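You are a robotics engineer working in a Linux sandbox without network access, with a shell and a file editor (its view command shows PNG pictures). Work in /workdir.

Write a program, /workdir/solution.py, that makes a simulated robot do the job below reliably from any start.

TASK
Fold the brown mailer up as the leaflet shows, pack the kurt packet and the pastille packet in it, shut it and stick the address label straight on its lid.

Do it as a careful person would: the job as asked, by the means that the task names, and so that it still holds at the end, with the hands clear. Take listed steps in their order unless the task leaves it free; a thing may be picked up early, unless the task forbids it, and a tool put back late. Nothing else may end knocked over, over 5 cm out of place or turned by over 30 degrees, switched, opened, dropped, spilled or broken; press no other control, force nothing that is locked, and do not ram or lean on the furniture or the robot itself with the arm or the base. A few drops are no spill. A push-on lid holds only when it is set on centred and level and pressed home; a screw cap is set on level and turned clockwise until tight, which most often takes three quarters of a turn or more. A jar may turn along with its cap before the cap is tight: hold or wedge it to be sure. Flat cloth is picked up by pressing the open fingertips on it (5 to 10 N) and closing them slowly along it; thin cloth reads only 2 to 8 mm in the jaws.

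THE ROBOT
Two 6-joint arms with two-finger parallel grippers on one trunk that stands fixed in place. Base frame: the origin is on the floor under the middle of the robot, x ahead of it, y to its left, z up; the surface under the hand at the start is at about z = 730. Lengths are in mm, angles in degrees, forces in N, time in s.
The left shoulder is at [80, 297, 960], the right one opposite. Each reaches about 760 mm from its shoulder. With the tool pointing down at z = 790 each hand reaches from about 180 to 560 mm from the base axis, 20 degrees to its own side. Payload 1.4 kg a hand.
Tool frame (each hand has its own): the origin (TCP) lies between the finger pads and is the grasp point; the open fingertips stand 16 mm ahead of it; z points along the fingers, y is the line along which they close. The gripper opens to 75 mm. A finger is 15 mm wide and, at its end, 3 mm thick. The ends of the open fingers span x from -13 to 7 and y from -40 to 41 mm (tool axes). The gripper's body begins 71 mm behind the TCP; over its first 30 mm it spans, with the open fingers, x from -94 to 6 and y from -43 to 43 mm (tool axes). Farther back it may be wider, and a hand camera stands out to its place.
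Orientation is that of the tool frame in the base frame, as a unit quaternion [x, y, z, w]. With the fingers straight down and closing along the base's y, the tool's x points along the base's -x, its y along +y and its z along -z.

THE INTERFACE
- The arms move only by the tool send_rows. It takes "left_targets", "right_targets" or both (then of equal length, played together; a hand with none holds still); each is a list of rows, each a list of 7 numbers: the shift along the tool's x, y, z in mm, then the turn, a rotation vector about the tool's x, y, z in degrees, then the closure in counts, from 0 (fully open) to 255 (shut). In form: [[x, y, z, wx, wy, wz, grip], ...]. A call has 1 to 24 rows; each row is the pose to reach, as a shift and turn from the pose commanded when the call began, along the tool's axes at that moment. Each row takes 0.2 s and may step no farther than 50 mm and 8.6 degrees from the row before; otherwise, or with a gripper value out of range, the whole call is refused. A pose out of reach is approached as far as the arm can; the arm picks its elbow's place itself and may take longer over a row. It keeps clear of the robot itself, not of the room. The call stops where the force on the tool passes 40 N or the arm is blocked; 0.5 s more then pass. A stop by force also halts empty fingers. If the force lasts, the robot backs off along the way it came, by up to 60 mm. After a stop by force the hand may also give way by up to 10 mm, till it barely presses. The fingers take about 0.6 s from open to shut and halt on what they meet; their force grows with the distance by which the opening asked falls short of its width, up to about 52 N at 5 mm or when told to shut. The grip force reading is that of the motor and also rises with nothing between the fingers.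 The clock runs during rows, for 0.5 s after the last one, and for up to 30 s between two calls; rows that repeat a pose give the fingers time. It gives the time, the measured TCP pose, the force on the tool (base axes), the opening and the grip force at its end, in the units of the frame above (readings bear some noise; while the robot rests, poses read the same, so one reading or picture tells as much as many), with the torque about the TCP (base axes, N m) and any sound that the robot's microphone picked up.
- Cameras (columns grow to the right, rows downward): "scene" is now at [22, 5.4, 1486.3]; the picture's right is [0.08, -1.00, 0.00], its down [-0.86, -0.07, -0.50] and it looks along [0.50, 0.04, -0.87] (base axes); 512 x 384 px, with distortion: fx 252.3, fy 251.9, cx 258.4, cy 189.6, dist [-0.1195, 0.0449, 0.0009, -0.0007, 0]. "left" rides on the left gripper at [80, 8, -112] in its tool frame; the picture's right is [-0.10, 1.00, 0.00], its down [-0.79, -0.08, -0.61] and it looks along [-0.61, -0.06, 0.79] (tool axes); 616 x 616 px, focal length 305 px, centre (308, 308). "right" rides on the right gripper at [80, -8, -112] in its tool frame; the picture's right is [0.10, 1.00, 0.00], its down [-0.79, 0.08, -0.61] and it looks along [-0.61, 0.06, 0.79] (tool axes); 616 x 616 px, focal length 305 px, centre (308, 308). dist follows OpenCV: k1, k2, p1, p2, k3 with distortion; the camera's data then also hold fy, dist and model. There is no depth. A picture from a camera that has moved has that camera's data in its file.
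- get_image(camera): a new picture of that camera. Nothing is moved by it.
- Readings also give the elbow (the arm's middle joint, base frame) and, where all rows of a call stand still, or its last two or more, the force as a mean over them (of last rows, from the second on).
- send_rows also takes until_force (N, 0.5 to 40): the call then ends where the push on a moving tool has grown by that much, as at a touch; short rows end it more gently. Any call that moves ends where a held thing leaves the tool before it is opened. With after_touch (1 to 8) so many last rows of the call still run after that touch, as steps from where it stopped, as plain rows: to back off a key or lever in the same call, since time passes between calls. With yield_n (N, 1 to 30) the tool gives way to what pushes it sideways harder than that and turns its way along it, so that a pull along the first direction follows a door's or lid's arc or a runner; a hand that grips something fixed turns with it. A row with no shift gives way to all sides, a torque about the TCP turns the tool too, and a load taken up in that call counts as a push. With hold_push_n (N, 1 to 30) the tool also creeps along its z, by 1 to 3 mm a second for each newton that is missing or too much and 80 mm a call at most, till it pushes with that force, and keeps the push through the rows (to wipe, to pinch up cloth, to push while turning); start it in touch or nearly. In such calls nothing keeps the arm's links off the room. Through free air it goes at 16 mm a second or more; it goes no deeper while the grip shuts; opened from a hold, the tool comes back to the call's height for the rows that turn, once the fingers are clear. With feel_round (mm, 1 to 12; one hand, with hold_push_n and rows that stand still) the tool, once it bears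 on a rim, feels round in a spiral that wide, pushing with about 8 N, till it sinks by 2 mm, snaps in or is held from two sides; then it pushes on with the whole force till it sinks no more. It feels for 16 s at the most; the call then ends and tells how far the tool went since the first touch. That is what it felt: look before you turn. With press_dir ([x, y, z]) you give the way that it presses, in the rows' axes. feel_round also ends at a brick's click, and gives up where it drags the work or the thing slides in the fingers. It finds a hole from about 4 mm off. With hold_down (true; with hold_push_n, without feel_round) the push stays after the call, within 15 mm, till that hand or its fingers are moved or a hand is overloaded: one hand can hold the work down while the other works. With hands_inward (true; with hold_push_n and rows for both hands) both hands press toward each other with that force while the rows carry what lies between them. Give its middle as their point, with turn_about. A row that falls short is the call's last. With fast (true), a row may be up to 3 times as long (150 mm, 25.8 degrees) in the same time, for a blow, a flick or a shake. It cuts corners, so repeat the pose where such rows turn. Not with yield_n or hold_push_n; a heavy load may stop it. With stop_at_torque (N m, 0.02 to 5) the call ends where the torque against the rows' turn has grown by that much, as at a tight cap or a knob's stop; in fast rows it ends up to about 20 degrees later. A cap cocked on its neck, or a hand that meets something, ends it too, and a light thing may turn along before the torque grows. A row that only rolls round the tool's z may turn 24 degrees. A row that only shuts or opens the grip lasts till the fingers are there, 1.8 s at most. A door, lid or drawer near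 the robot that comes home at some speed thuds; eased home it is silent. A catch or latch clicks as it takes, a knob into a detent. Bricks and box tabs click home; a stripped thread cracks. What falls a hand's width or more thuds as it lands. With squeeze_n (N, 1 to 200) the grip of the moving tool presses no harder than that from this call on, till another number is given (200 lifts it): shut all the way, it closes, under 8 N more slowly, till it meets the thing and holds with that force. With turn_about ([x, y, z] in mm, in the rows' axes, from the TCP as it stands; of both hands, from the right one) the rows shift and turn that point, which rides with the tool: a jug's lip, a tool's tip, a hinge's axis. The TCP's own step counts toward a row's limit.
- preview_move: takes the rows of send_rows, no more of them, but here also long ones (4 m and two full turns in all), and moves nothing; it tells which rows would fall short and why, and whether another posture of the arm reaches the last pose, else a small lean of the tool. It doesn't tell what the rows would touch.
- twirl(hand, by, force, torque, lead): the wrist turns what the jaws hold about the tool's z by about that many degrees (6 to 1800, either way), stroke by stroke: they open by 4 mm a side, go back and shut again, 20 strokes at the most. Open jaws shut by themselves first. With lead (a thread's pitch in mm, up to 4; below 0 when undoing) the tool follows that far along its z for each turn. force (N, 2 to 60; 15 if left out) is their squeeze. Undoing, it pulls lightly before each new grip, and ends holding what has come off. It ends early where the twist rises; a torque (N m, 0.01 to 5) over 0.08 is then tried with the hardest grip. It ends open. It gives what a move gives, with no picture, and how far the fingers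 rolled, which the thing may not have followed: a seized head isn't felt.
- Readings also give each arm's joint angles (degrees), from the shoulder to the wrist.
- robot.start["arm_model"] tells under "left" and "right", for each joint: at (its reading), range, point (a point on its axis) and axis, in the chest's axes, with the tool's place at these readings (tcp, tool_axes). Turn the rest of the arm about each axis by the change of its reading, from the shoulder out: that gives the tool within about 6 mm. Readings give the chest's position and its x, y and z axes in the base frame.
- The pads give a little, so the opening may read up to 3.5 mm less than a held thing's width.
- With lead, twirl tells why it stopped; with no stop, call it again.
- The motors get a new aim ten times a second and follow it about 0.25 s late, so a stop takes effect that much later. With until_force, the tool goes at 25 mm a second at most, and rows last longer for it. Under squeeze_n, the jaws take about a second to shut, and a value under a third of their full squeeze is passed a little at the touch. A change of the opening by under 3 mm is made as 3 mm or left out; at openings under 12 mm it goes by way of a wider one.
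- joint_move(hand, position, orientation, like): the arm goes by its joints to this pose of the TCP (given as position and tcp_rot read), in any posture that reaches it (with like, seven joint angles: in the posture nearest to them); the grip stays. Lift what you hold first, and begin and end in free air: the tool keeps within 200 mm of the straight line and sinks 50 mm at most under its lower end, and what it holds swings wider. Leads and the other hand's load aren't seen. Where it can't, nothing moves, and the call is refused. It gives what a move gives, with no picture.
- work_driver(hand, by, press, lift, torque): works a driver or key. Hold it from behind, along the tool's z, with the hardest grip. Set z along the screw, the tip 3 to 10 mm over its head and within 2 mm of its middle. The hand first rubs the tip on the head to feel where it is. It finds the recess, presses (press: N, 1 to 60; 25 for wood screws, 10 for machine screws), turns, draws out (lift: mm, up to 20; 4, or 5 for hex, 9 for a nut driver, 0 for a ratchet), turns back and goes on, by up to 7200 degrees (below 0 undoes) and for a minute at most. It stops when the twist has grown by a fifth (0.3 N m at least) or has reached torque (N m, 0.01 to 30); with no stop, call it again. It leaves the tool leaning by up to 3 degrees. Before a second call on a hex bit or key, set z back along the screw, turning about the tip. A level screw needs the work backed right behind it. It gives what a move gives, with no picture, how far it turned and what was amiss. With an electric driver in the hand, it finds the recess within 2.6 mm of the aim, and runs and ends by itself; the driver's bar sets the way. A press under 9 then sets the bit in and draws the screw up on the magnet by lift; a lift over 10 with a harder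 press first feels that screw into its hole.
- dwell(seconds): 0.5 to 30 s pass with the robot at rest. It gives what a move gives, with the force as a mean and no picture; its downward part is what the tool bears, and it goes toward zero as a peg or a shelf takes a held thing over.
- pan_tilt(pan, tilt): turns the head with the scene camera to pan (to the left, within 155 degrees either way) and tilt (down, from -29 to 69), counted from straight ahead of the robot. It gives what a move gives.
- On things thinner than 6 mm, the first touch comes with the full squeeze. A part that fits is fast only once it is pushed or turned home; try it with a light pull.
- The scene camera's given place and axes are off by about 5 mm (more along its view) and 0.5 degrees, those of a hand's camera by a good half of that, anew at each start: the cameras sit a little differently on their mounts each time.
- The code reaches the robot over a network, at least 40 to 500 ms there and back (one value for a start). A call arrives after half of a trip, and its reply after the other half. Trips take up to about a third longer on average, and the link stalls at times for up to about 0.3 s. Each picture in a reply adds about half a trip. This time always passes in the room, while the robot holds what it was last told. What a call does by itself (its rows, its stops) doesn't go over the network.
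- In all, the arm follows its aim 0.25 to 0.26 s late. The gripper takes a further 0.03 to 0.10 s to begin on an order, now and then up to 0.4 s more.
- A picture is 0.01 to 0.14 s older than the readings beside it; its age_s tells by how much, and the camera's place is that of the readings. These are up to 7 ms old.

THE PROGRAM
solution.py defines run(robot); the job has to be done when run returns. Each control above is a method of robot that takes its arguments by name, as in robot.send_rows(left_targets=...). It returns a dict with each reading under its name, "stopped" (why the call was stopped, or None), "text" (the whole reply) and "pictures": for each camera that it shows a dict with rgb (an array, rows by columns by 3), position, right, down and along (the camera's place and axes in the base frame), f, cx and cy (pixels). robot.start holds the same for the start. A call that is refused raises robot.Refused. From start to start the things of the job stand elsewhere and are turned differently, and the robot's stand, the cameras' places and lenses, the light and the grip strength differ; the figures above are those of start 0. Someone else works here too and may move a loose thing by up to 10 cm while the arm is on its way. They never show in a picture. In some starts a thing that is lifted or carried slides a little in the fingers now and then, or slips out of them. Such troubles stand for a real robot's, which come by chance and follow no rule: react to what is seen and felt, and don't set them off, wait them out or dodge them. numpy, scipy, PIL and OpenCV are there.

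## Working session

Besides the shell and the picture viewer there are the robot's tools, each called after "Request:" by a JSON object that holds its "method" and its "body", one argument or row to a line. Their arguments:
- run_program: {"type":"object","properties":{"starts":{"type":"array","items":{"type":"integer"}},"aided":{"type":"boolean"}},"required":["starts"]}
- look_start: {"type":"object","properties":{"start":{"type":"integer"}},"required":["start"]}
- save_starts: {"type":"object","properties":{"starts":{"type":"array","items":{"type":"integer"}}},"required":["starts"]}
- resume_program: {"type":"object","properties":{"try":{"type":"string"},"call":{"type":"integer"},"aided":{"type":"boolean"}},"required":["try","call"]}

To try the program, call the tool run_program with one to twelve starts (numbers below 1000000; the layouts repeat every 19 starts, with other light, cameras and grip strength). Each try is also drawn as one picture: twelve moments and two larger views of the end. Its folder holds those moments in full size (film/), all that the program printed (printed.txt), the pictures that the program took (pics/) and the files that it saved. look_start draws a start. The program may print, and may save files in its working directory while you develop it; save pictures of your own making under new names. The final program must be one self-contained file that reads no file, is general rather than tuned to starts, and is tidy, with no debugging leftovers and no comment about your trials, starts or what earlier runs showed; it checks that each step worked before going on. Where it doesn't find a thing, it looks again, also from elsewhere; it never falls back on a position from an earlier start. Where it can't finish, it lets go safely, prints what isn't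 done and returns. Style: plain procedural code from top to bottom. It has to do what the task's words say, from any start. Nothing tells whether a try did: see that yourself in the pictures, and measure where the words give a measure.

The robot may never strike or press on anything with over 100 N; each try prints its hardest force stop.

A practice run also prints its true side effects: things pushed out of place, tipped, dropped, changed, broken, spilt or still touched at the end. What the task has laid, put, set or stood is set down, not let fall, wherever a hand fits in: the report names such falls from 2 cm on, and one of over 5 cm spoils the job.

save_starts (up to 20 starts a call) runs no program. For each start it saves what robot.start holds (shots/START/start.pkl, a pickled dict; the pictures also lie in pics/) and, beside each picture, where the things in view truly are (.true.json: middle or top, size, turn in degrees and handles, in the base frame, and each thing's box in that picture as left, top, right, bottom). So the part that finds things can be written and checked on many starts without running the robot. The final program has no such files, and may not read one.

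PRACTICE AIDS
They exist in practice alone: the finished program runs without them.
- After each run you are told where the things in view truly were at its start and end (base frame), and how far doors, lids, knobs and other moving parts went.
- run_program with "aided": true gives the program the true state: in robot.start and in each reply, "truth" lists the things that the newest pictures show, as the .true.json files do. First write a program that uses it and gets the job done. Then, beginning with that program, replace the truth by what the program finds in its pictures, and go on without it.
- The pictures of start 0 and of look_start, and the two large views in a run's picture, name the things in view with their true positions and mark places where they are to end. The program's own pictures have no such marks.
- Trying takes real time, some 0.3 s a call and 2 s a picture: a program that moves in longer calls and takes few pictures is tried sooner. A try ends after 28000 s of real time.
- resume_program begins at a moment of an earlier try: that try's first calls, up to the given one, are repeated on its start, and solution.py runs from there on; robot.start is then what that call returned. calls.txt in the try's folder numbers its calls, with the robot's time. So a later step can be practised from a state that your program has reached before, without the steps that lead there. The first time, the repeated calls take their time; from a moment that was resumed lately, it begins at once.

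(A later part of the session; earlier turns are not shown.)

```bash
cd /workdir; cat src/b_model.py src/c_see.py src/j_run.py src/dev.py exp.py
```

```text
# ---------------------------------------------------------------- the mailer's shape
# Its own axes: x to its right, y from the front wall to the lid, origin under the base's middle.

def arc(x, y, radius, start, end, n):
    return [(x + radius * cos(a), y + radius * sin(a)) for a in np.linspace(start, end, n)]


def blank_panels():
    """For each panel: its parent, a point of its crease, the way it points and its outline when flat."""
    panels = {
        'base': (None, (0, 0), (0, 0), [(-98, -64), (98, -64), (98, 64), (-98, 64)]),
        'front': ('base', (0, -64), (0, -1),
                  [(-95, -64), (-95, -126.3)] + arc(0, -126.3, 11, 180, 0, 5) + [(95, -126.3), (95, -64)]),
        'back': ('base', (0, 64), (0, 1), [(-95, 64), (95, 64), (95, 127), (-95, 127)]),
        'lid': ('back', (0, 127), (0, 1), [(-87, 127), (87, 127), (87, 251.6), (-87, 251.6)]),
        'tuck': ('lid', (0, 251.6), (0, 1),
                 [(-83.3, 251.6), (83.3, 251.6)] + arc(61.3, 286, 22, 0, 90, 4) + arc(-61.3, 286, 22, 90, 180, 4))}
    ear = [(95, 66.5), (152, 67.5), (155.3, 70.5), (155.3, 109), (132, 122.5), (95, 125)]
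    wing = [(87, 129), (97, 131), (105, 134.5), (113, 140), (122, 149), (131, 163), (141.3, 181), (141.3, 225.5), (87, 245)]
    inner = [(168.2, -61), (229.3, -58.5), (229.3, -44), (231.5, -43), (231.5, -24.5), (229.3, -23.5)]
    inner += [(x, -y) for x, y in reversed(inner)]
    for side, s in ACROSS.items():
        for name, parent, crease, outline in (
                ('front ear', 'front', 95, [(x, -y) for x, y in ear]), ('back ear', 'back', 95, ear),
                ('wing', 'lid', 87, wing),
                ('outer', 'base', 98.2, [(98.2, -65.3), (161.2, -65.3), (161.2, 65.3), (98.2, 65.3)]),
                ('top', side + ' outer', 161.2, [(161.2, -61.5), (168.2, -61.5), (168.2, 61.5), (161.2, 61.5)]),
                ('inner', side + ' top', 168.2, inner)):
            panels[side + ' ' + name] = (parent, (s * crease, 0), (s, 0), [(s * x, y) for x, y in outline])
    return {name: SimpleNamespace(parent=parent, crease=vec(*crease, CARD / 2), out=vec(*out, 0), outline=np.array(outline, float))
            for name, (parent, crease, out, outline) in panels.items()}


ACROSS = {'left': -1.0, 'right': 1.0}
CARD = 3.0
PANELS = blank_panels()
PLACE = ('x', 'y', 'yaw')


def frames(box):
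    """For each panel, the pose that takes its flat points to where they are in the room."""
    poses = {'base': pose([box['x'], box['y'], TABLE], rz(box['yaw']))}
    for name, panel in PANELS.items():
        if panel.parent:
            R = ry(-panel.out[0] * box[name]) if panel.out[0] else rx(panel.out[1] * box[name])
            poses[name] = poses[panel.parent] @ pose(panel.crease - R @ panel.crease, R)
    return poses


def on_panel(name, p, **angles):
    return apply(frames({**S.box, **angles})[name], p)


def at(x, y, z):
    return on_panel('base', (x, y, z))


def along(x, y, z):
    return rz(S.box['yaw']) @ vec(x, y, z)


def outline_points():
    """Points along each panel's outline: the panel's number, the point, the outline's direction."""
    rows = []
    for k, panel in enumerate(PANELS.values()):
        for a, b in zip(panel.outline, np.roll(panel.outline, -1, 0)):
            length = np.linalg.norm(b - a)
            if length > 6:
                rows += [(k, *(a + (b - a) * t / length), *((b - a) / length))
                         for t in np.linspace(3, length - 3, max(1, int(length / 5)))]
    rows = np.array(rows)
    return rows[:, 0].astype(int), np.insert(rows[:, 1:3], 2, 0, axis=1), np.insert(rows[:, 3:5], 2, 0, axis=1)


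EDGE_PANEL, EDGE_POINT, EDGE_WAY = outline_points()
SLABS = [np.array([np.insert(p.outline, 2, z, axis=1) for z in (0, CARD)]) for p in PANELS.values()]


def placed(box, panel, P):
    """Flat points, each with its panel's number, taken to the room."""
    T = np.array(list(frames(box).values()))[panel]
    return np.einsum('nij,nj->ni', T[:, :3, :3], P) + T[:, :3, 3]


# ---------------------------------------------------------------- pictures

def given_pose(picture):
    U, _, V = np.linalg.svd(np.column_stack([picture[k] for k in ('right', 'down', 'along')]))
    return pose(picture['position'], U @ V)


def camera_pose(view, err=None):
    err = S.err[view.name] if err is None else err
    if view.name == 'scene':
        return view.given @ nudge(err)
    return tool_pose(view.name, view.q[view.name], err) @ S.mount[view.name] @ nudge(err[12:])


def pivot_of(view):
    """The point about which this camera's errors turn it."""
    return (view.given if view.name == 'scene' else tool_pose(view.name, view.q[view.name]))[:3, 3]


def pixels(view, camera, P):
    """Where points of the room show in the picture."""
    D = (P - camera[:3, 3]) @ camera[:3, :3]
    depth = np.maximum(D[..., 2], 5)
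    x, y = D[..., 0] / depth, D[..., 1] / depth
    if view.dist is not None:
        k1, k2, p1, p2, _ = view.dist
        r2 = np.minimum(x * x + y * y, 2)
        grow = 1 + k1 * r2 + k2 * r2 * r2
        x, y = x * grow + 2 * p1 * x * y + p2 * (r2 + 2 * x * x), y * grow + p1 * (r2 + 2 * y * y) + 2 * p2 * x * y
    return np.stack([x, y], -1) * view.focal + view.centre


def sample(image, uv):
    return map_coordinates(image, [uv[..., 1], uv[..., 0]], order=1, mode='constant', cval=np.nan)


def make_view(name, picture, q, openings):
    rgb = picture['rgb']
    soft = cv2.GaussianBlur(rgb.astype(np.float32), (0, 0), 0.5 if name == 'scene' else 0.8) + 4
    view = SimpleNamespace(name=name, rgb=rgb, q=q, given=given_pose(picture), dist=picture.get('dist'),
                           focal=vec(picture['f'], picture.get('fy', picture['f'])),
                           centre=vec(picture['cx'], picture['cy']) - 0.5,
                           red=np.log(soft[..., 0] / soft[..., 2]), light=np.log(soft.mean(2)))
    hidden, camera = np.zeros(rgb.shape[:2], np.uint8), camera_pose(view)
    for h in SIDE:
        B = balls(h, q[h], openings[h])[:10 if h == name else None]
        if name == 'scene':
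            B = np.vstack([B, np.linspace(B[-4], B[-5], 9), np.linspace(B[-4], np.r_[shoulder(h), 50], 9)])
        depth = (B[:, :3] - camera[:3, 3]) @ camera[:3, 2]
        for uv, r, d in zip(pixels(view, camera, B[:, :3]), B[:, 3], depth):
            if d > r:
                cv2.circle(hidden, tuple(np.rint(uv).astype(int).tolist()), int(view.focal[0] * r / d) + 1, 1, -1)
    view.hidden = hidden > 0
    return view


def take_view(name):
    picture, q = get_picture(name), {h: true_joints(h) for h in SIDE}
    if name in SIDE:
        q[name] += plain_joints(name, given_pose(picture) @ inverse(S.mount[name])) - joints(name)
    return make_view(name, picture, q, {h: width(h) for h in SIDE})


def silhouette(view, camera, box, shrink=1):
    mask = np.zeros([n // shrink for n in view.red.shape], np.uint8)
    for T, slab in zip(frames(box).values(), SLABS):
        uv = (pixels(view, camera, apply(T, slab)) + 0.5) / shrink - 0.5
        for face in np.rint(uv.clip(-4000, 4000) * 16).astype(np.int32):
            cv2.fillPoly(mask, [face], 1, shift=4)
    return mask


def sort_pixels(view, camera, box):
    """Marks each pixel as card (1), not card (-1) or unknown (0), by the colours round the mailer's likely place."""
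    grow = 25 if view.name == 'scene' else 91
    inside = silhouette(view, camera, box)
    near = cv2.dilate(inside, np.ones((grow, grow), np.uint8)).astype(bool) & ~view.hidden
    view.kind, view.shrink = np.zeros(view.red.shape, np.float32), 1 if view.name == 'scene' else 4
    if near.any():
        near &= view.light > np.percentile(view.light[near], 90) - 1.8
    if min((near & (inside == k)).sum() for k in (0, 1)) > 200:
        low, high = np.percentile(view.red[near & (inside == 0)], 20), np.percentile(view.red[near & (inside == 1)], 65)
        for _ in range(4):
            card = view.red > (low + high) / 2
            low, high = (np.median(np.r_[view.red[near & part], low]) for part in (~card, card))
        if high - low > 0.2:
            dark = view.light < np.median(view.light[near & card]) - np.where(card, 1.6, 0.4)
            view.kind[:] = np.where(card, 1, -1) * ~(view.hidden | dark | (view.red > high + 0.55))
    view.coarse = cv2.resize(view.kind, [n // view.shrink for n in view.kind.shape[::-1]], interpolation=cv2.INTER_AREA)


def find_edges(view, camera, box, reach):
    """Pairs points of the mailer's outline with edges between card and not card, within reach pixels."""
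    panel, P = np.tile(EDGE_PANEL, 2), np.vstack([EDGE_POINT, EDGE_POINT + CARD * UP])
    world = placed(box, panel, P)
    uv = pixels(view, camera, world)
    tangent = pixels(view, camera, placed(box, panel, P + np.tile(EDGE_WAY, (2, 1)))) - uv
    normal = tangent[:, ::-1] * [1, -1] / (np.linalg.norm(tangent, axis=1)[:, None] + 1e-9)
    mask = silhouette(view, camera, box).astype(np.float32)
    inside = np.nan_to_num(sample(mask, uv - 2.5 * normal) - sample(mask, uv + 2.5 * normal))
    normal *= np.sign(inside)[:, None]
    outermost = ((uv - np.roll(uv, len(EDGE_PANEL), 0)) * normal).sum(1) >= 0
    keep = (abs(inside) > 0.9) & outermost & (sample(mask, uv + 5 * normal) < 0.1) & ((world - camera[:3, 3]) @ camera[:3, 2] > 30)
    panel, P, uv, normal = panel[keep], P[keep], uv[keep], normal[keep]
    steps = np.arange(-reach - 3, reach + 3.1, 0.5)
    line = uv[:, None] + steps[None, :, None] * normal[:, None]
    red, kind = sample(view.red, line), np.nan_to_num(sample(view.kind, line))
    fall = np.nan_to_num(red[:, 4:-8] - red[:, 8:-4])
    usable = (kind[:, :-12] > 0.5) & (kind[:, 12:] < -0.5)
    best, i = (fall * usable * (1 - 0.3 * abs(steps[6:-6]) / reach)).argmax(1), np.arange(len(uv))
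    found = usable[i, best] & (fall[i, best] > 0.1) & (best > 0) & (best < fall.shape[1] - 1)
    best = best.clip(1, fall.shape[1] - 2)
    a, b, c = (fall[i, best + k] for k in (-1, 0, 1))
    offset = steps[best + 6] + (0.25 * (a - c) / np.minimum(a - 2 * b + c, -1e-6)).clip(-0.5, 0.5)
    return SimpleNamespace(view=view, panel=panel[found], P=P[found], normal=normal[found],
                           uv=(uv + normal * offset[:, None])[found], expected=panel[(kind != 0).all(1) | found])


def misses(edges, camera, box):
    return ((pixels(edges.view, camera, placed(box, edges.panel, edges.P)) - edges.uv) * edges.normal).sum(1)


def coverage(views, cameras, box):
    """Pixels of card within the mailer's outline, less those that aren't card."""
    return sum(v.coarse[silhouette(v, c, box, v.shrink) > 0].sum() for v, c in zip(views, cameras))


def fit_from(views, start, spread):
    """The state near this one that suits the pictures best, the share of its outline that is seen, and its coverage."""
    cameras, pivots, names, box = [camera_pose(v) for v in views], [pivot_of(v) for v in views], list(spread), start

    def merit(trial):
        return coverage(views, cameras, trial) - 6 * sum(((trial[n] - start[n]) / spread[n]) ** 2 for n in names)

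    for scale in (2.0, 1.0, 0.4):
        for n in names:
            if spread[n] * scale > 1.5:
                box = max(({**box, n: box[n] + d} for d in np.linspace(-1, 1, 9) * spread[n] * scale), key=merit)
    x, prior = (np.r_[[state[n] for n in names], np.zeros(6 * len(views))] for state in (box, start))
    slack = np.r_[[2 * spread[n] for n in names], np.repeat([(0.003, 0.05) if v.name == 'scene' else (0.15, 0.9) for v in views], 3)]

    def state(x):
        nudges = x[len(names):].reshape(-1, 6)
        return {**start, **dict(zip(names, x))}, [nudge(d, p) @ c for d, p, c in zip(nudges, pivots, cameras)]

    def residuals(x):
        trial, eyes = state(x)
        return np.concatenate([misses(e, c, trial) for e, c in zip(found, eyes)] + [(x - prior) / slack])

    for reach in (9, 5, 3):
        box, eyes = state(x)
        found = [find_edges(v, c, box, min(reach, 5) if v.name == 'scene' else reach) for v, c in zip(views, eyes)]
        x = robust_fit(residuals, x, (reach / 3, reach / 4), plain=len(x))
    box, eyes = state(x)
    share = (abs(residuals(x)[:-len(x)]) < 2).sum() / max(30, sum(len(e.expected) for e in found))
    return box, share, coverage(views, eyes, box)


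def fit_mailer(views, guesses, spread):
    """The best fit to the pictures from any of these states; spread tells how far each free value may be off."""
    for view in views:
        sort_pixels(view, camera_pose(view), guesses[0])
    fits = [fit_from(views, guess, spread) for guess in guesses];S.fits=fits
    return max(fits, key=lambda fit: fit[2] * (1 + fit[1] / 4))[:2]


# ---------------------------------------------------------------- the job

def attempt(step, expected, least, tries=3, **spread):
    """Does a step, after which these angles are expected, till a look shows that none is less than its least."""
    for _ in range(tries):
        before = {name: S.box[name] for name in expected}
        try:
            step()
        except Stopped as e:
            recover();say('  FAILED',e)
        look(expected, before, **spread)
        if all(S.box[name] >= angle for name, angle in least.items()):
            return True
        say('  FAILED', {name: round(S.box[name]) for name in least})
    return False


def insist(done, trouble):
    if not done:
        raise GiveUp(trouble)


def front_wall_up():
    for least in (52, 62, 68):
        lift_lid_end(least)
        if attempt(raise_front, {'front': 68}, {'front': 55}, 1 + (least == 68), lid=3):
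            return
    raise GiveUp('the front wall stays down')


def back_wall_up():
    insist(attempt(stand_lid_up, {'back': 38, 'lid': 5}, {'back': 26}, tuck=2), 'the lid stays down')
    insist(attempt(raise_back, {'back': 47, 'lid': 2}, {'back': 39}, tuck=2) or S.box['back'] > 33, 'the back wall stays down')


def ears_and_side_up(h):
    ears, outer = [h + ' front ear', h + ' back ear'], h + ' outer'
    insist(attempt(lambda: fold_ears(h), {**dict.fromkeys(ears, 87), 'front': 52, 'back': 34}, dict.fromkeys(ears, 60)), 'an ear stays out')
    S.box.update(dict.fromkeys(ears, 87))
    insist(attempt(lambda: raise_side(h), {outer: 39, 'front': 68, 'back': 39}, {outer: 24}, x=8, y=8), 'a side wall stays down')


def lock(h, step):
    for _ in range(3):
        before = dict(S.box)
        try:
            step()
        except Stopped as e:
            recover();say('  FAILED',e)
        names = [h + ' outer', h + ' top', h + ' inner', 'front', 'back']
        loose = (68, 42) if h == 'left' else (87, 89)
        look(*(dict(zip(names, angles)) for angles in ((90, 85, 93, 87, 89), (50, 33, 70, *loose), [before[name] for name in names])), x=8, y=8, yaw=4)
        if h in S.locked and S.box[h + ' outer'] > 80:
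            S.box.update(zip(names, (90, 85, 93, 87, 89)))
            return
        S.locked.discard(h);say('  FAILED lock')
    raise GiveUp('a side wall would not lock')


def wings_and_tuck():
    wings = ['left wing', 'right wing']
    insist(attempt(lambda: (fold_wings(), bend_tuck()), {**dict.fromkeys(wings, 87), 'lid': 41, 'tuck': 21}, {**dict.fromkeys(wings, 70), 'lid': 30},
                   1, x=8, y=8, yaw=4), 'the wings are not between the walls')
    S.box.update(dict.fromkeys(wings, 87))


def tuck_curled():
    insist(attempt(curl_tuck, {'tuck': 61, 'lid': 37}, {'tuck': 45}), 'the tuck stays straight')


def lid_shut():
    insist(attempt(tuck_in, {'lid': 90, 'tuck': 89}, {'lid': 84, 'tuck': 75}, 1, x=8, y=8, yaw=4), 'the lid is not shut')


def label_on():
    lid = lid_top()
    lay_label(lid, take_label(lid))
    fly({h: ready(h) for h in SIDE})
    look(x=8, y=8)
    press_label()
    fly({h: rest(h) for h in SIDE});lab('end')

# ---- development helpers
import os,re,pickle,time
np.set_printoptions(precision=1,suppress=True,linewidth=220)
def say(*a):
    open('log.txt','a').write(' '.join(str(x) for x in a)+'\n')
def note(r):
    extra=[l for l in r['text'].split('\n') if l.strip() and not l.startswith(('time_s','left_','right_','chest','head','stops so','left joints allow','right joints allow'))]
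    if extra: say('  TEXT',r['time_s'],[e[:230] for e in extra])
    if r.get('sound') or r.get('sounds'): say('  SOUND',r.get('sound'),r.get('sounds'))
    if 'truth' in r: S.truth=r['truth']
    record(r)
def start_no():
    m=re.search(r'start(\d+)',os.getcwd());return int(m.group(1)) if m else None
def truth(): return {t['name'].replace('brown mailer ',''):t for t in getattr(S,'truth',None) or S.robot.start.get('truth',[])}
def snap(c):
    r=S.robot.get_image(camera=c)
    if 'truth' in r: S.truth=r['truth']
    return r['pictures'][c]
def M(*p): return apply(S.M,p)
def Md(*d): return S.M[:3,:3]@np.array(d,float)
def true_frame():
    m=truth()['brown mailer'];S.M=pose([m['centre'][0],m['centre'][1],730],rz(m['yaw']))
SHORT={'front wall':'F','back wall':'B','lid':'lid','tuck flap':'tuck'}
for _s in('left','right'):
    for _a,_b in(('front ear','fe'),('back ear','be'),('outer wall','o'),('wall top','t'),('inner wall','i'),('lid wing','w')): SHORT[_s+' '+_a]=_b+_s[0].upper()
def angles(): return {SHORT.get(k,k):round(v['now']) for k,v in truth().items() if abs(v.get('now',0))>1}
def rep(h,tag=''):
    m=truth().get('brown mailer',{})
    say(tag,h[0],'t',S.last['time_s'],'at',apply(inverse(S.M),where(h)),'dq',true_joints(h)-S.arm[h].aim,'F',S.M[:3,:3].T@S.last[h+'_ft_force'],'w',width(h),m.get('centre'),m.get('yaw'),m.get('tilt'),str(angles()).replace("'",''))
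def checkpoint(name):
    d={k:v for k,v in vars(S).items() if k not in('robot','views','rounds','overview','fits','found','rec')};d['last']={k:v for k,v in S.last.items() if k!='pictures'}
    pickle.dump(d,open(f'/workdir/ck/{start_no()}_{S.last["time_s"]:.1f}.pkl','wb'));say('CHECKPOINT',name,S.last['time_s'])
def restore(robot):
    import glob
    t=robot.start['time_s']
    if t<0.5: return False
    fs=glob.glob(f'/workdir/ck/{start_no()}_*.pkl');f=min(fs,key=lambda f:(round(abs(float(f.rsplit('_',1)[1][:-4])-t),1),-os.path.getmtime(f)))
    vars(S).update(pickle.load(open(f,'rb')));S.robot=robot;say('RESTORED',f,t);return True
LONG={'front wall':'front','back wall':'back','lid':'lid','tuck flap':'tuck'}
for _s in('left','right'):
    for _a,_b in(('front ear','front ear'),('back ear','back ear'),('outer wall','outer'),('wall top','top'),('inner wall','inner'),('lid wing','wing')): LONG[_s+' '+_a]=_s+' '+_b
def true_box():
    t=truth();b=dict(getattr(S,'box',None) or flat_blank(0,0,0));m=t.get('brown mailer')
    if m: b.update(x=m['centre'][0],y=m['centre'][1],yaw=m['yaw'])
    b.update({LONG[k]:v['now'] for k,v in t.items() if k in LONG});return b
def draw_fit(view,box,camera=None,size=400):
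    camera=camera_pose(view) if camera is None else camera;im=view.rgb.copy();k=3 if view.name=='scene' else 1
    if hasattr(view,'kind'): im[view.kind==0]=im[view.kind==0]//2+[0,0,70]
    e=find_edges(view,camera,box,3) if hasattr(view,'kind') else None
    im=cv2.resize(im,None,fx=k,fy=k,interpolation=cv2.INTER_CUBIC)
    for T,slab in zip(frames(box).values(),SLABS): cv2.polylines(im,[np.rint(((pixels(view,camera,apply(T,slab.mean(0)))+.5)*k-.5).clip(-4000,4000)).astype(np.int32)],True,(255,255,0),1)
    if e:
        for p in e.uv: cv2.circle(im,tuple(np.rint((p+.5)*k-.5).astype(int).tolist()),2,(0,255,0),-1)
    if k==3:
        u,v=((pixels(view,camera,vec(box['x']+30,box['y'],760)))*3).astype(int);u=np.clip(u,308,1228);v=np.clip(v,308,844);im=im[v-308:v+308,u-308:u+308]
    else: im=im[::-1,::-1]
    return cv2.resize(im,(size,size),interpolation=cv2.INTER_AREA)
def sheet(ims,path,cols=4):
    ims=list(ims)+[ims[0]*0]*(-len(ims)%cols);cv2.imwrite(path,np.vstack([np.hstack(ims[i:i+cols]) for i in range(0,len(ims),cols)])[...,::-1])
def seen(views,spread,share):
    t=true_box();S.nlook=getattr(S,'nlook',0)+1
    say('  LOOK',S.nlook,'t%.0f'%S.last['time_s'],'share %.2f'%share,' '.join('%s %.0f(%.0f)'%(n,S.box[n],t[n]) for n in spread))
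    sheet([draw_fit(v,S.box) for v in views],'look%02d.jpg'%S.nlook,len(views))
    pickle.dump(([SimpleNamespace(**{k:x for k,x in vars(v).items() if k not in('red','light','kind')}) for v in views],S.err,S.mount,S.box,t,spread),open('look%02d.pkl'%S.nlook,'wb'))
_move=move
def rel(h): return apply(inverse(frames(S.box)['base']),where(h))
def brief(tag=''):
    m=truth().get('brown mailer',{});B=inverse(frames(S.box)['base'])
    if getattr(S,'slip',0) and m:
        TB=inverse(frames(true_box())['base']);say('    ',tag,*['%s on%s off%s F%s'%(h[0],apply(TB,where(h)).round().astype(int),(where(h)-stay(h).p).round().astype(int),np.round(S.last[h+'_ft_force']).astype(int)) for h in S.moved],m['centre'],m['yaw']);return
    say('   ',tag,'t%.1f'%S.last['time_s'],*['%s aim%s off%s w%.0f'%(h[0],apply(B,stay(h).p).round().astype(int),(B[:3,:3]@(where(h)-stay(h).p)).round().astype(int),width(h))+(' f%s'%(B[:3,:3]@S.last[h+'_ft_force']).round().astype(int) if getattr(S,'forces',0) else '') for h in S.moved[:1]],'box',apply(B,m.get('centre',[0,0,0])).round().astype(int),'%.0f'%wrap(m.get('yaw',0)-S.box['yaw']),' '.join('%s%d'%(k,v) for k,v in sorted(angles().items()) if not getattr(S,'only',None) or re.search(S.only,k)))
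def move(ways,**o):
    k=getattr(S,'trace',0);S.moved=list(ways)
    if not k or o.get('until_force'): return _move(ways,**o)
    ways={h:[SimpleNamespace(**{**vars(w),'hold':0}) for w in(W if isinstance(W,list) else[W]) for _ in range(w.hold+1)] for h,W in ways.items()}
    for i in range(0,max(map(len,ways.values())),k):
        try: _move({h:W[i:i+k] for h,W in ways.items() if W[i:i+k]},**o)
        finally: both('') if getattr(S,'both',0) else brief('row%d'%(i+k))
def get_picture(name): return snap(name)

def friction_reading(h,q):
    T,P,axes=chain(h,q);J=np.linalg.inv(np.hstack([np.cross(axes,T[:3,3]-P)/1000,axes]))[:3]*STIFFNESS*np.radians(PLAY)
    return np.linalg.norm(J@np.array(np.meshgrid(*[[-1,1]]*6)).reshape(6,-1),axis=0).max()
def card_points(box):
    out=[];names=[]
    for (n,p),T in zip(PANELS.items(),frames(box).values()):
        lo,hi=p.outline.min(0),p.outline.max(0);g=np.mgrid[lo[0]:hi[0]:4,lo[1]:hi[1]:4].reshape(2,-1).T
        g=np.array([q for q in g if cv2.pointPolygonTest(p.outline.astype(np.float32),tuple(map(float,q)),False)>=0])
        out.append(apply(T,np.insert(g,2,1.5,axis=1)));names+=[n]*len(g)
    return np.vstack(out),names
def graze(routes,tag,least=6,first=0):
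    if not hasattr(S,'box'): return
    P,names=card_points(S.box);tree=cKDTree(P);bodies={}
    for h,W in routes.items():
        worst=(99,);prev=S.arm[h]
        for i,arm in enumerate(plan_rows(h,W if isinstance(W,list) else [W])):
            for t in(.5,1):
                B=balls(h,prev.aim+(arm.aim-prev.aim)*t,arm.opening)[first:];d,k=tree.query(B[:,:3]);d=d-B[:,3];j=d.argmin()
                g=gap_to_stand(h,balls(h,prev.aim+(arm.aim-prev.aim)*t,arm.opening))-8
                if g<worst[0]: worst=(round(g),'row',i,'stand')
                if d[j]<worst[0]: worst=(round(d[j]),'row',i,'ball',int(j+first),names[k[j]])
            prev=arm
        f=sys._getframe(1)
        while f.f_code.co_name in('move','go','fly'): f=f.f_back
        if worst[0]<least: say('  GRAZE',tag,'t%.0f'%S.last['time_s'],h,f.f_code.co_name,place_of(S.box),*worst)
if 'mock' in os.getcwd():
    _fly=fly;_go=go
    def fly(routes): graze(routes,'fly');_fly(routes)
    def go(ways,**o):
        if not o.get('fast'): graze(ways,'move',4,6)
        for h,W in ways.items():
            rows=plan_rows(h,W if isinstance(W,list) else [W]);w=max((friction_reading(h,a.aim),i) for i,a in enumerate(rows))
            f=sys._getframe(1)
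            while f.f_code.co_name in('move','go','fly'): f=f.f_back
            if w[0]>24: say('  GRAZE friction t%.0f'%S.last['time_s'],'fly' if o.get('fast') else 'move',h,round(w[0]),rows[w[1]].aim.round(),f.f_code.co_name)
        r=_go(ways,**o);g=gap_between(*[balls(h,S.arm[h].aim,S.arm[h].opening) for h in SIDE])
        if g<15: say('  GRAZE arms t%.0f'%S.last['time_s'],round(g),*[rel(h).round() for h in SIDE])
        return r

def fine(h,tag):
    b=true_box();B=inverse(frames(b)['base']);tip=apply(B@frames(b)[h+' inner'],(ACROSS[h]*231.5,33,1.5));z=B[:3,:3]@tool_pose(h,true_joints(h))[:3,2]
    say('    ',tag,h[0],'t%.1f'%S.last['time_s'],'o%.1f t%.1f i%.1f F%.1f B%.1f'%tuple(b[n] for n in(h+' outer',h+' top',h+' inner','front','back')),'tab x%.1f z%.1f'%(abs(tip[0]),tip[2]),'tip',apply(B,where(h)).round().astype(int),'tilt %.0f'%np.degrees(np.arcsin(z[0]*ACROSS[h])),'w%.1f g%.0f'%(width(h),S.last[h+'_gripper_force']),'boxtilt',truth().get('brown mailer',{}).get('tilt'),'z',*[truth().get(n,{}).get('centre',[0]*3)[2]-763 for n in('front wall','back wall','left outer wall')])
def both(tag):
    b=true_box();B=inverse(frames(b)['base'])
    say('    ',tag,'t%.1f'%S.last['time_s'],'B%.1f lid%.1f tuck%.1f wL%.1f wR%.1f'%tuple(b[n] for n in('back','lid','tuck','left wing','right wing')),'box',place_of(b),truth().get('brown mailer',{}).get('centre',[0]*3)[2],truth().get('brown mailer',{}).get('tilt'),*['%s%s off%s rot%s f%s'%(h[0],apply(B,where(h)).round().astype(int),(B[:3,:3]@(where(h)-stay(h).p)).round().astype(int),(B[:3,:3]@turn_of(tool_pose(h,true_joints(h))[:3,:3]@stay(h).R.T)).round().astype(int),(B[:3,:3]@S.last[h+'_ft_force']).round().astype(int)) for h in S.moved])

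def lab(tag):
    if 'mock' in os.getcwd(): return
    if tag not in('pinched','peeled','over','laid','left go','end'): return
    V=[take_view(n) for n in(('left','scene') if tag in('over','laid') else ('right','scene') if tag in('pinched','peeled') else ('scene',) if tag=='left go' else ('left','right','scene'))]
    pickle.dump(([SimpleNamespace(**{k:x for k,x in vars(v).items() if k not in('red','light','kind')}) for v in V],S.err,S.mount,S.box,truth(),None),open('lab_%s.pkl'%tag,'wb'))
    t=truth().get('address label',{});b=true_box();B=inverse(frames(b)['base']);f=truth().get('label feeder',{})
    say('    LAB',tag,'t%.1f'%S.last['time_s'],t.get('centre'),t.get('yaw'),t.get('tilt'),'on box',apply(B,t.get('centre',[0,0,0])).round(),'%.0f'%wrap(t.get('yaw',0)-b['yaw']),'tip',where('right').round(),(where('right')-stay('right').p).round(),'w%.1f'%width('right'),'f',np.round(S.last['right_ft_force']),'feeder',f.get('centre'),'lid%.1f'%b['lid'],place_of(b))
def profile(tag):
    if 'mock' in os.getcwd(): return
    views=[take_view(n) for n in('scene','left','right')];b,sh=fit_mailer(views,S.box,{'x':5,'y':5,'yaw':3,'lid':8,'tuck':15});t=true_box()
    say('    PROFILE',tag,'share %.2f'%sh,*['%s %.0f(%.0f)'%(n,b[n],t[n]) for n in('x','y','yaw','lid','tuck')])

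import sys
def set_gauge():
    if truth().get('brown mailer'): S.gauge=frames(true_box())['base']@inverse(frames(S.box)['base']);say('gauge',place_of(S.box),place_of(true_box()))
def record(r):
    S.rec=r
_go0=go
def go(ways,**o):
    ok=_go0(ways,**o);m=truth().get('brown mailer')
    if not m or not hasattr(S,'box') or not S.box: return ok
    f=sys._getframe(1)
    while f.f_code.co_name in('move','go','fly'): f=f.f_back
    B=inverse(frames(true_box())['base'])@getattr(S,'gauge',np.eye(4));old=getattr(S,'old_angles',{});A={**old,**{SHORT[k]:round(v['now']) for k,v in truth().items() if k in SHORT}};S.old_angles=A
    I=lambda v:','.join('%d'%round(x) for x in v)
    open('trace.txt','a').write('%.1f %s%s %s box %s,%d,%d %s\n'%(S.last['time_s'],f.f_code.co_name,'' if ok else ' STOP',' '.join('%s %s o%s f%s w%d'%(h[0].upper(),I(apply(B,where(h))),I(B[:3,:3]@(where(h)-stay(h).p)),I(B[:3,:3]@S.last[h+'_ft_force']),width(h)) for h in ways),I(m['centre']),m['yaw'],m.get('tilt',0),' '.join('%s%d'%(k,A.get(k,0)) for k in sorted(set(A)|set(old)) if abs(A.get(k,0)-old.get(k,0))>0)))
    return ok
def hand_points(h,q,opening):
    T=tool_pose(h,q);y=opening/2+3
    P=[(x,v,z) for x in(-94,-44,6) for v in(-43,0,43) for z in(-71,-101)]+[(x,s*y,16) for x in(-9,7) for s in(1,-1)]+[(x,s*(y+8),-30) for x in(-45,7) for s in(1,-1)]
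    B=balls(h,q,opening)[10:]
    return np.vstack([apply(T,P),B[:,:3]-B[:,3:]*UP])
if 'mock' in os.getcwd():
    _go2=go
    def go(ways,**o):
        f=sys._getframe(1)
        while f.f_code.co_name in('move','go','fly'): f=f.f_back
        L=getattr(S,'things',{}).get('label')
        if L is not None and 'right' in ways and f.f_code.co_name not in('take_label','peel','scoop'):
            W=ways['right'];prev=S.arm['right'];P=[]
            for a in plan_rows('right',W if isinstance(W,list) else[W]):
                P+=[hand_points('right',prev.aim+(a.aim-prev.aim)*t,a.opening) for t in(.33,.67,1)];prev=a
            P=np.vstack(P);Q=(P-L.top)@rz(L.yaw)
            d=np.linalg.norm(np.maximum(np.maximum(vec(-60,-26,-75)-Q,Q-vec(60,92,0)),0),axis=1);k=d.argmin()
            if d[k]<22: say('  GRAZE feeder t%.0f'%S.last['time_s'],f.f_code.co_name,'gap',round(d[k]),'at',apply(inverse(frames(S.box)['base']),P[k]).round())
        return _go2(ways,**o)

STEPS=[('ready',get_ready),('front',front_wall_up),('back',back_wall_up),('carry',carry_round),('sideR',lambda:ears_and_side_up('right')),
 ('shift',lambda:bring_to('right',S.place_for['left'])),('sideL',lambda:ears_and_side_up('left')),('lockL',lambda:lock('left',lock_left_side)),('lockR',lambda:lock('right',lock_right_side)),
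 ('pack',pack_both),('wings',wings_and_tuck),('curl',tuck_curled),('shut',lid_shut),('label',label_on)]
TRACE={}
SPLIT=[0,9,-6,99]
STOP={209:'lockR'}
def work():
    for k,(name,f) in enumerate(STEPS):
        if k<getattr(S,'stage',0): continue
        S.trace=TRACE.get(name,0);S.only=None
        f();S.stage=k+1;checkpoint(name);say('   ',str(angles()).replace("'",'').replace(': ',''))
        if STOP.get(start_no())==name: return
def run(robot):
    begin(robot);restore(robot)
    try: work()
    except (GiveUp,robot.Refused) as e: say('GAVE UP',e,S.last['time_s'],S.last.get('stopped'))
```

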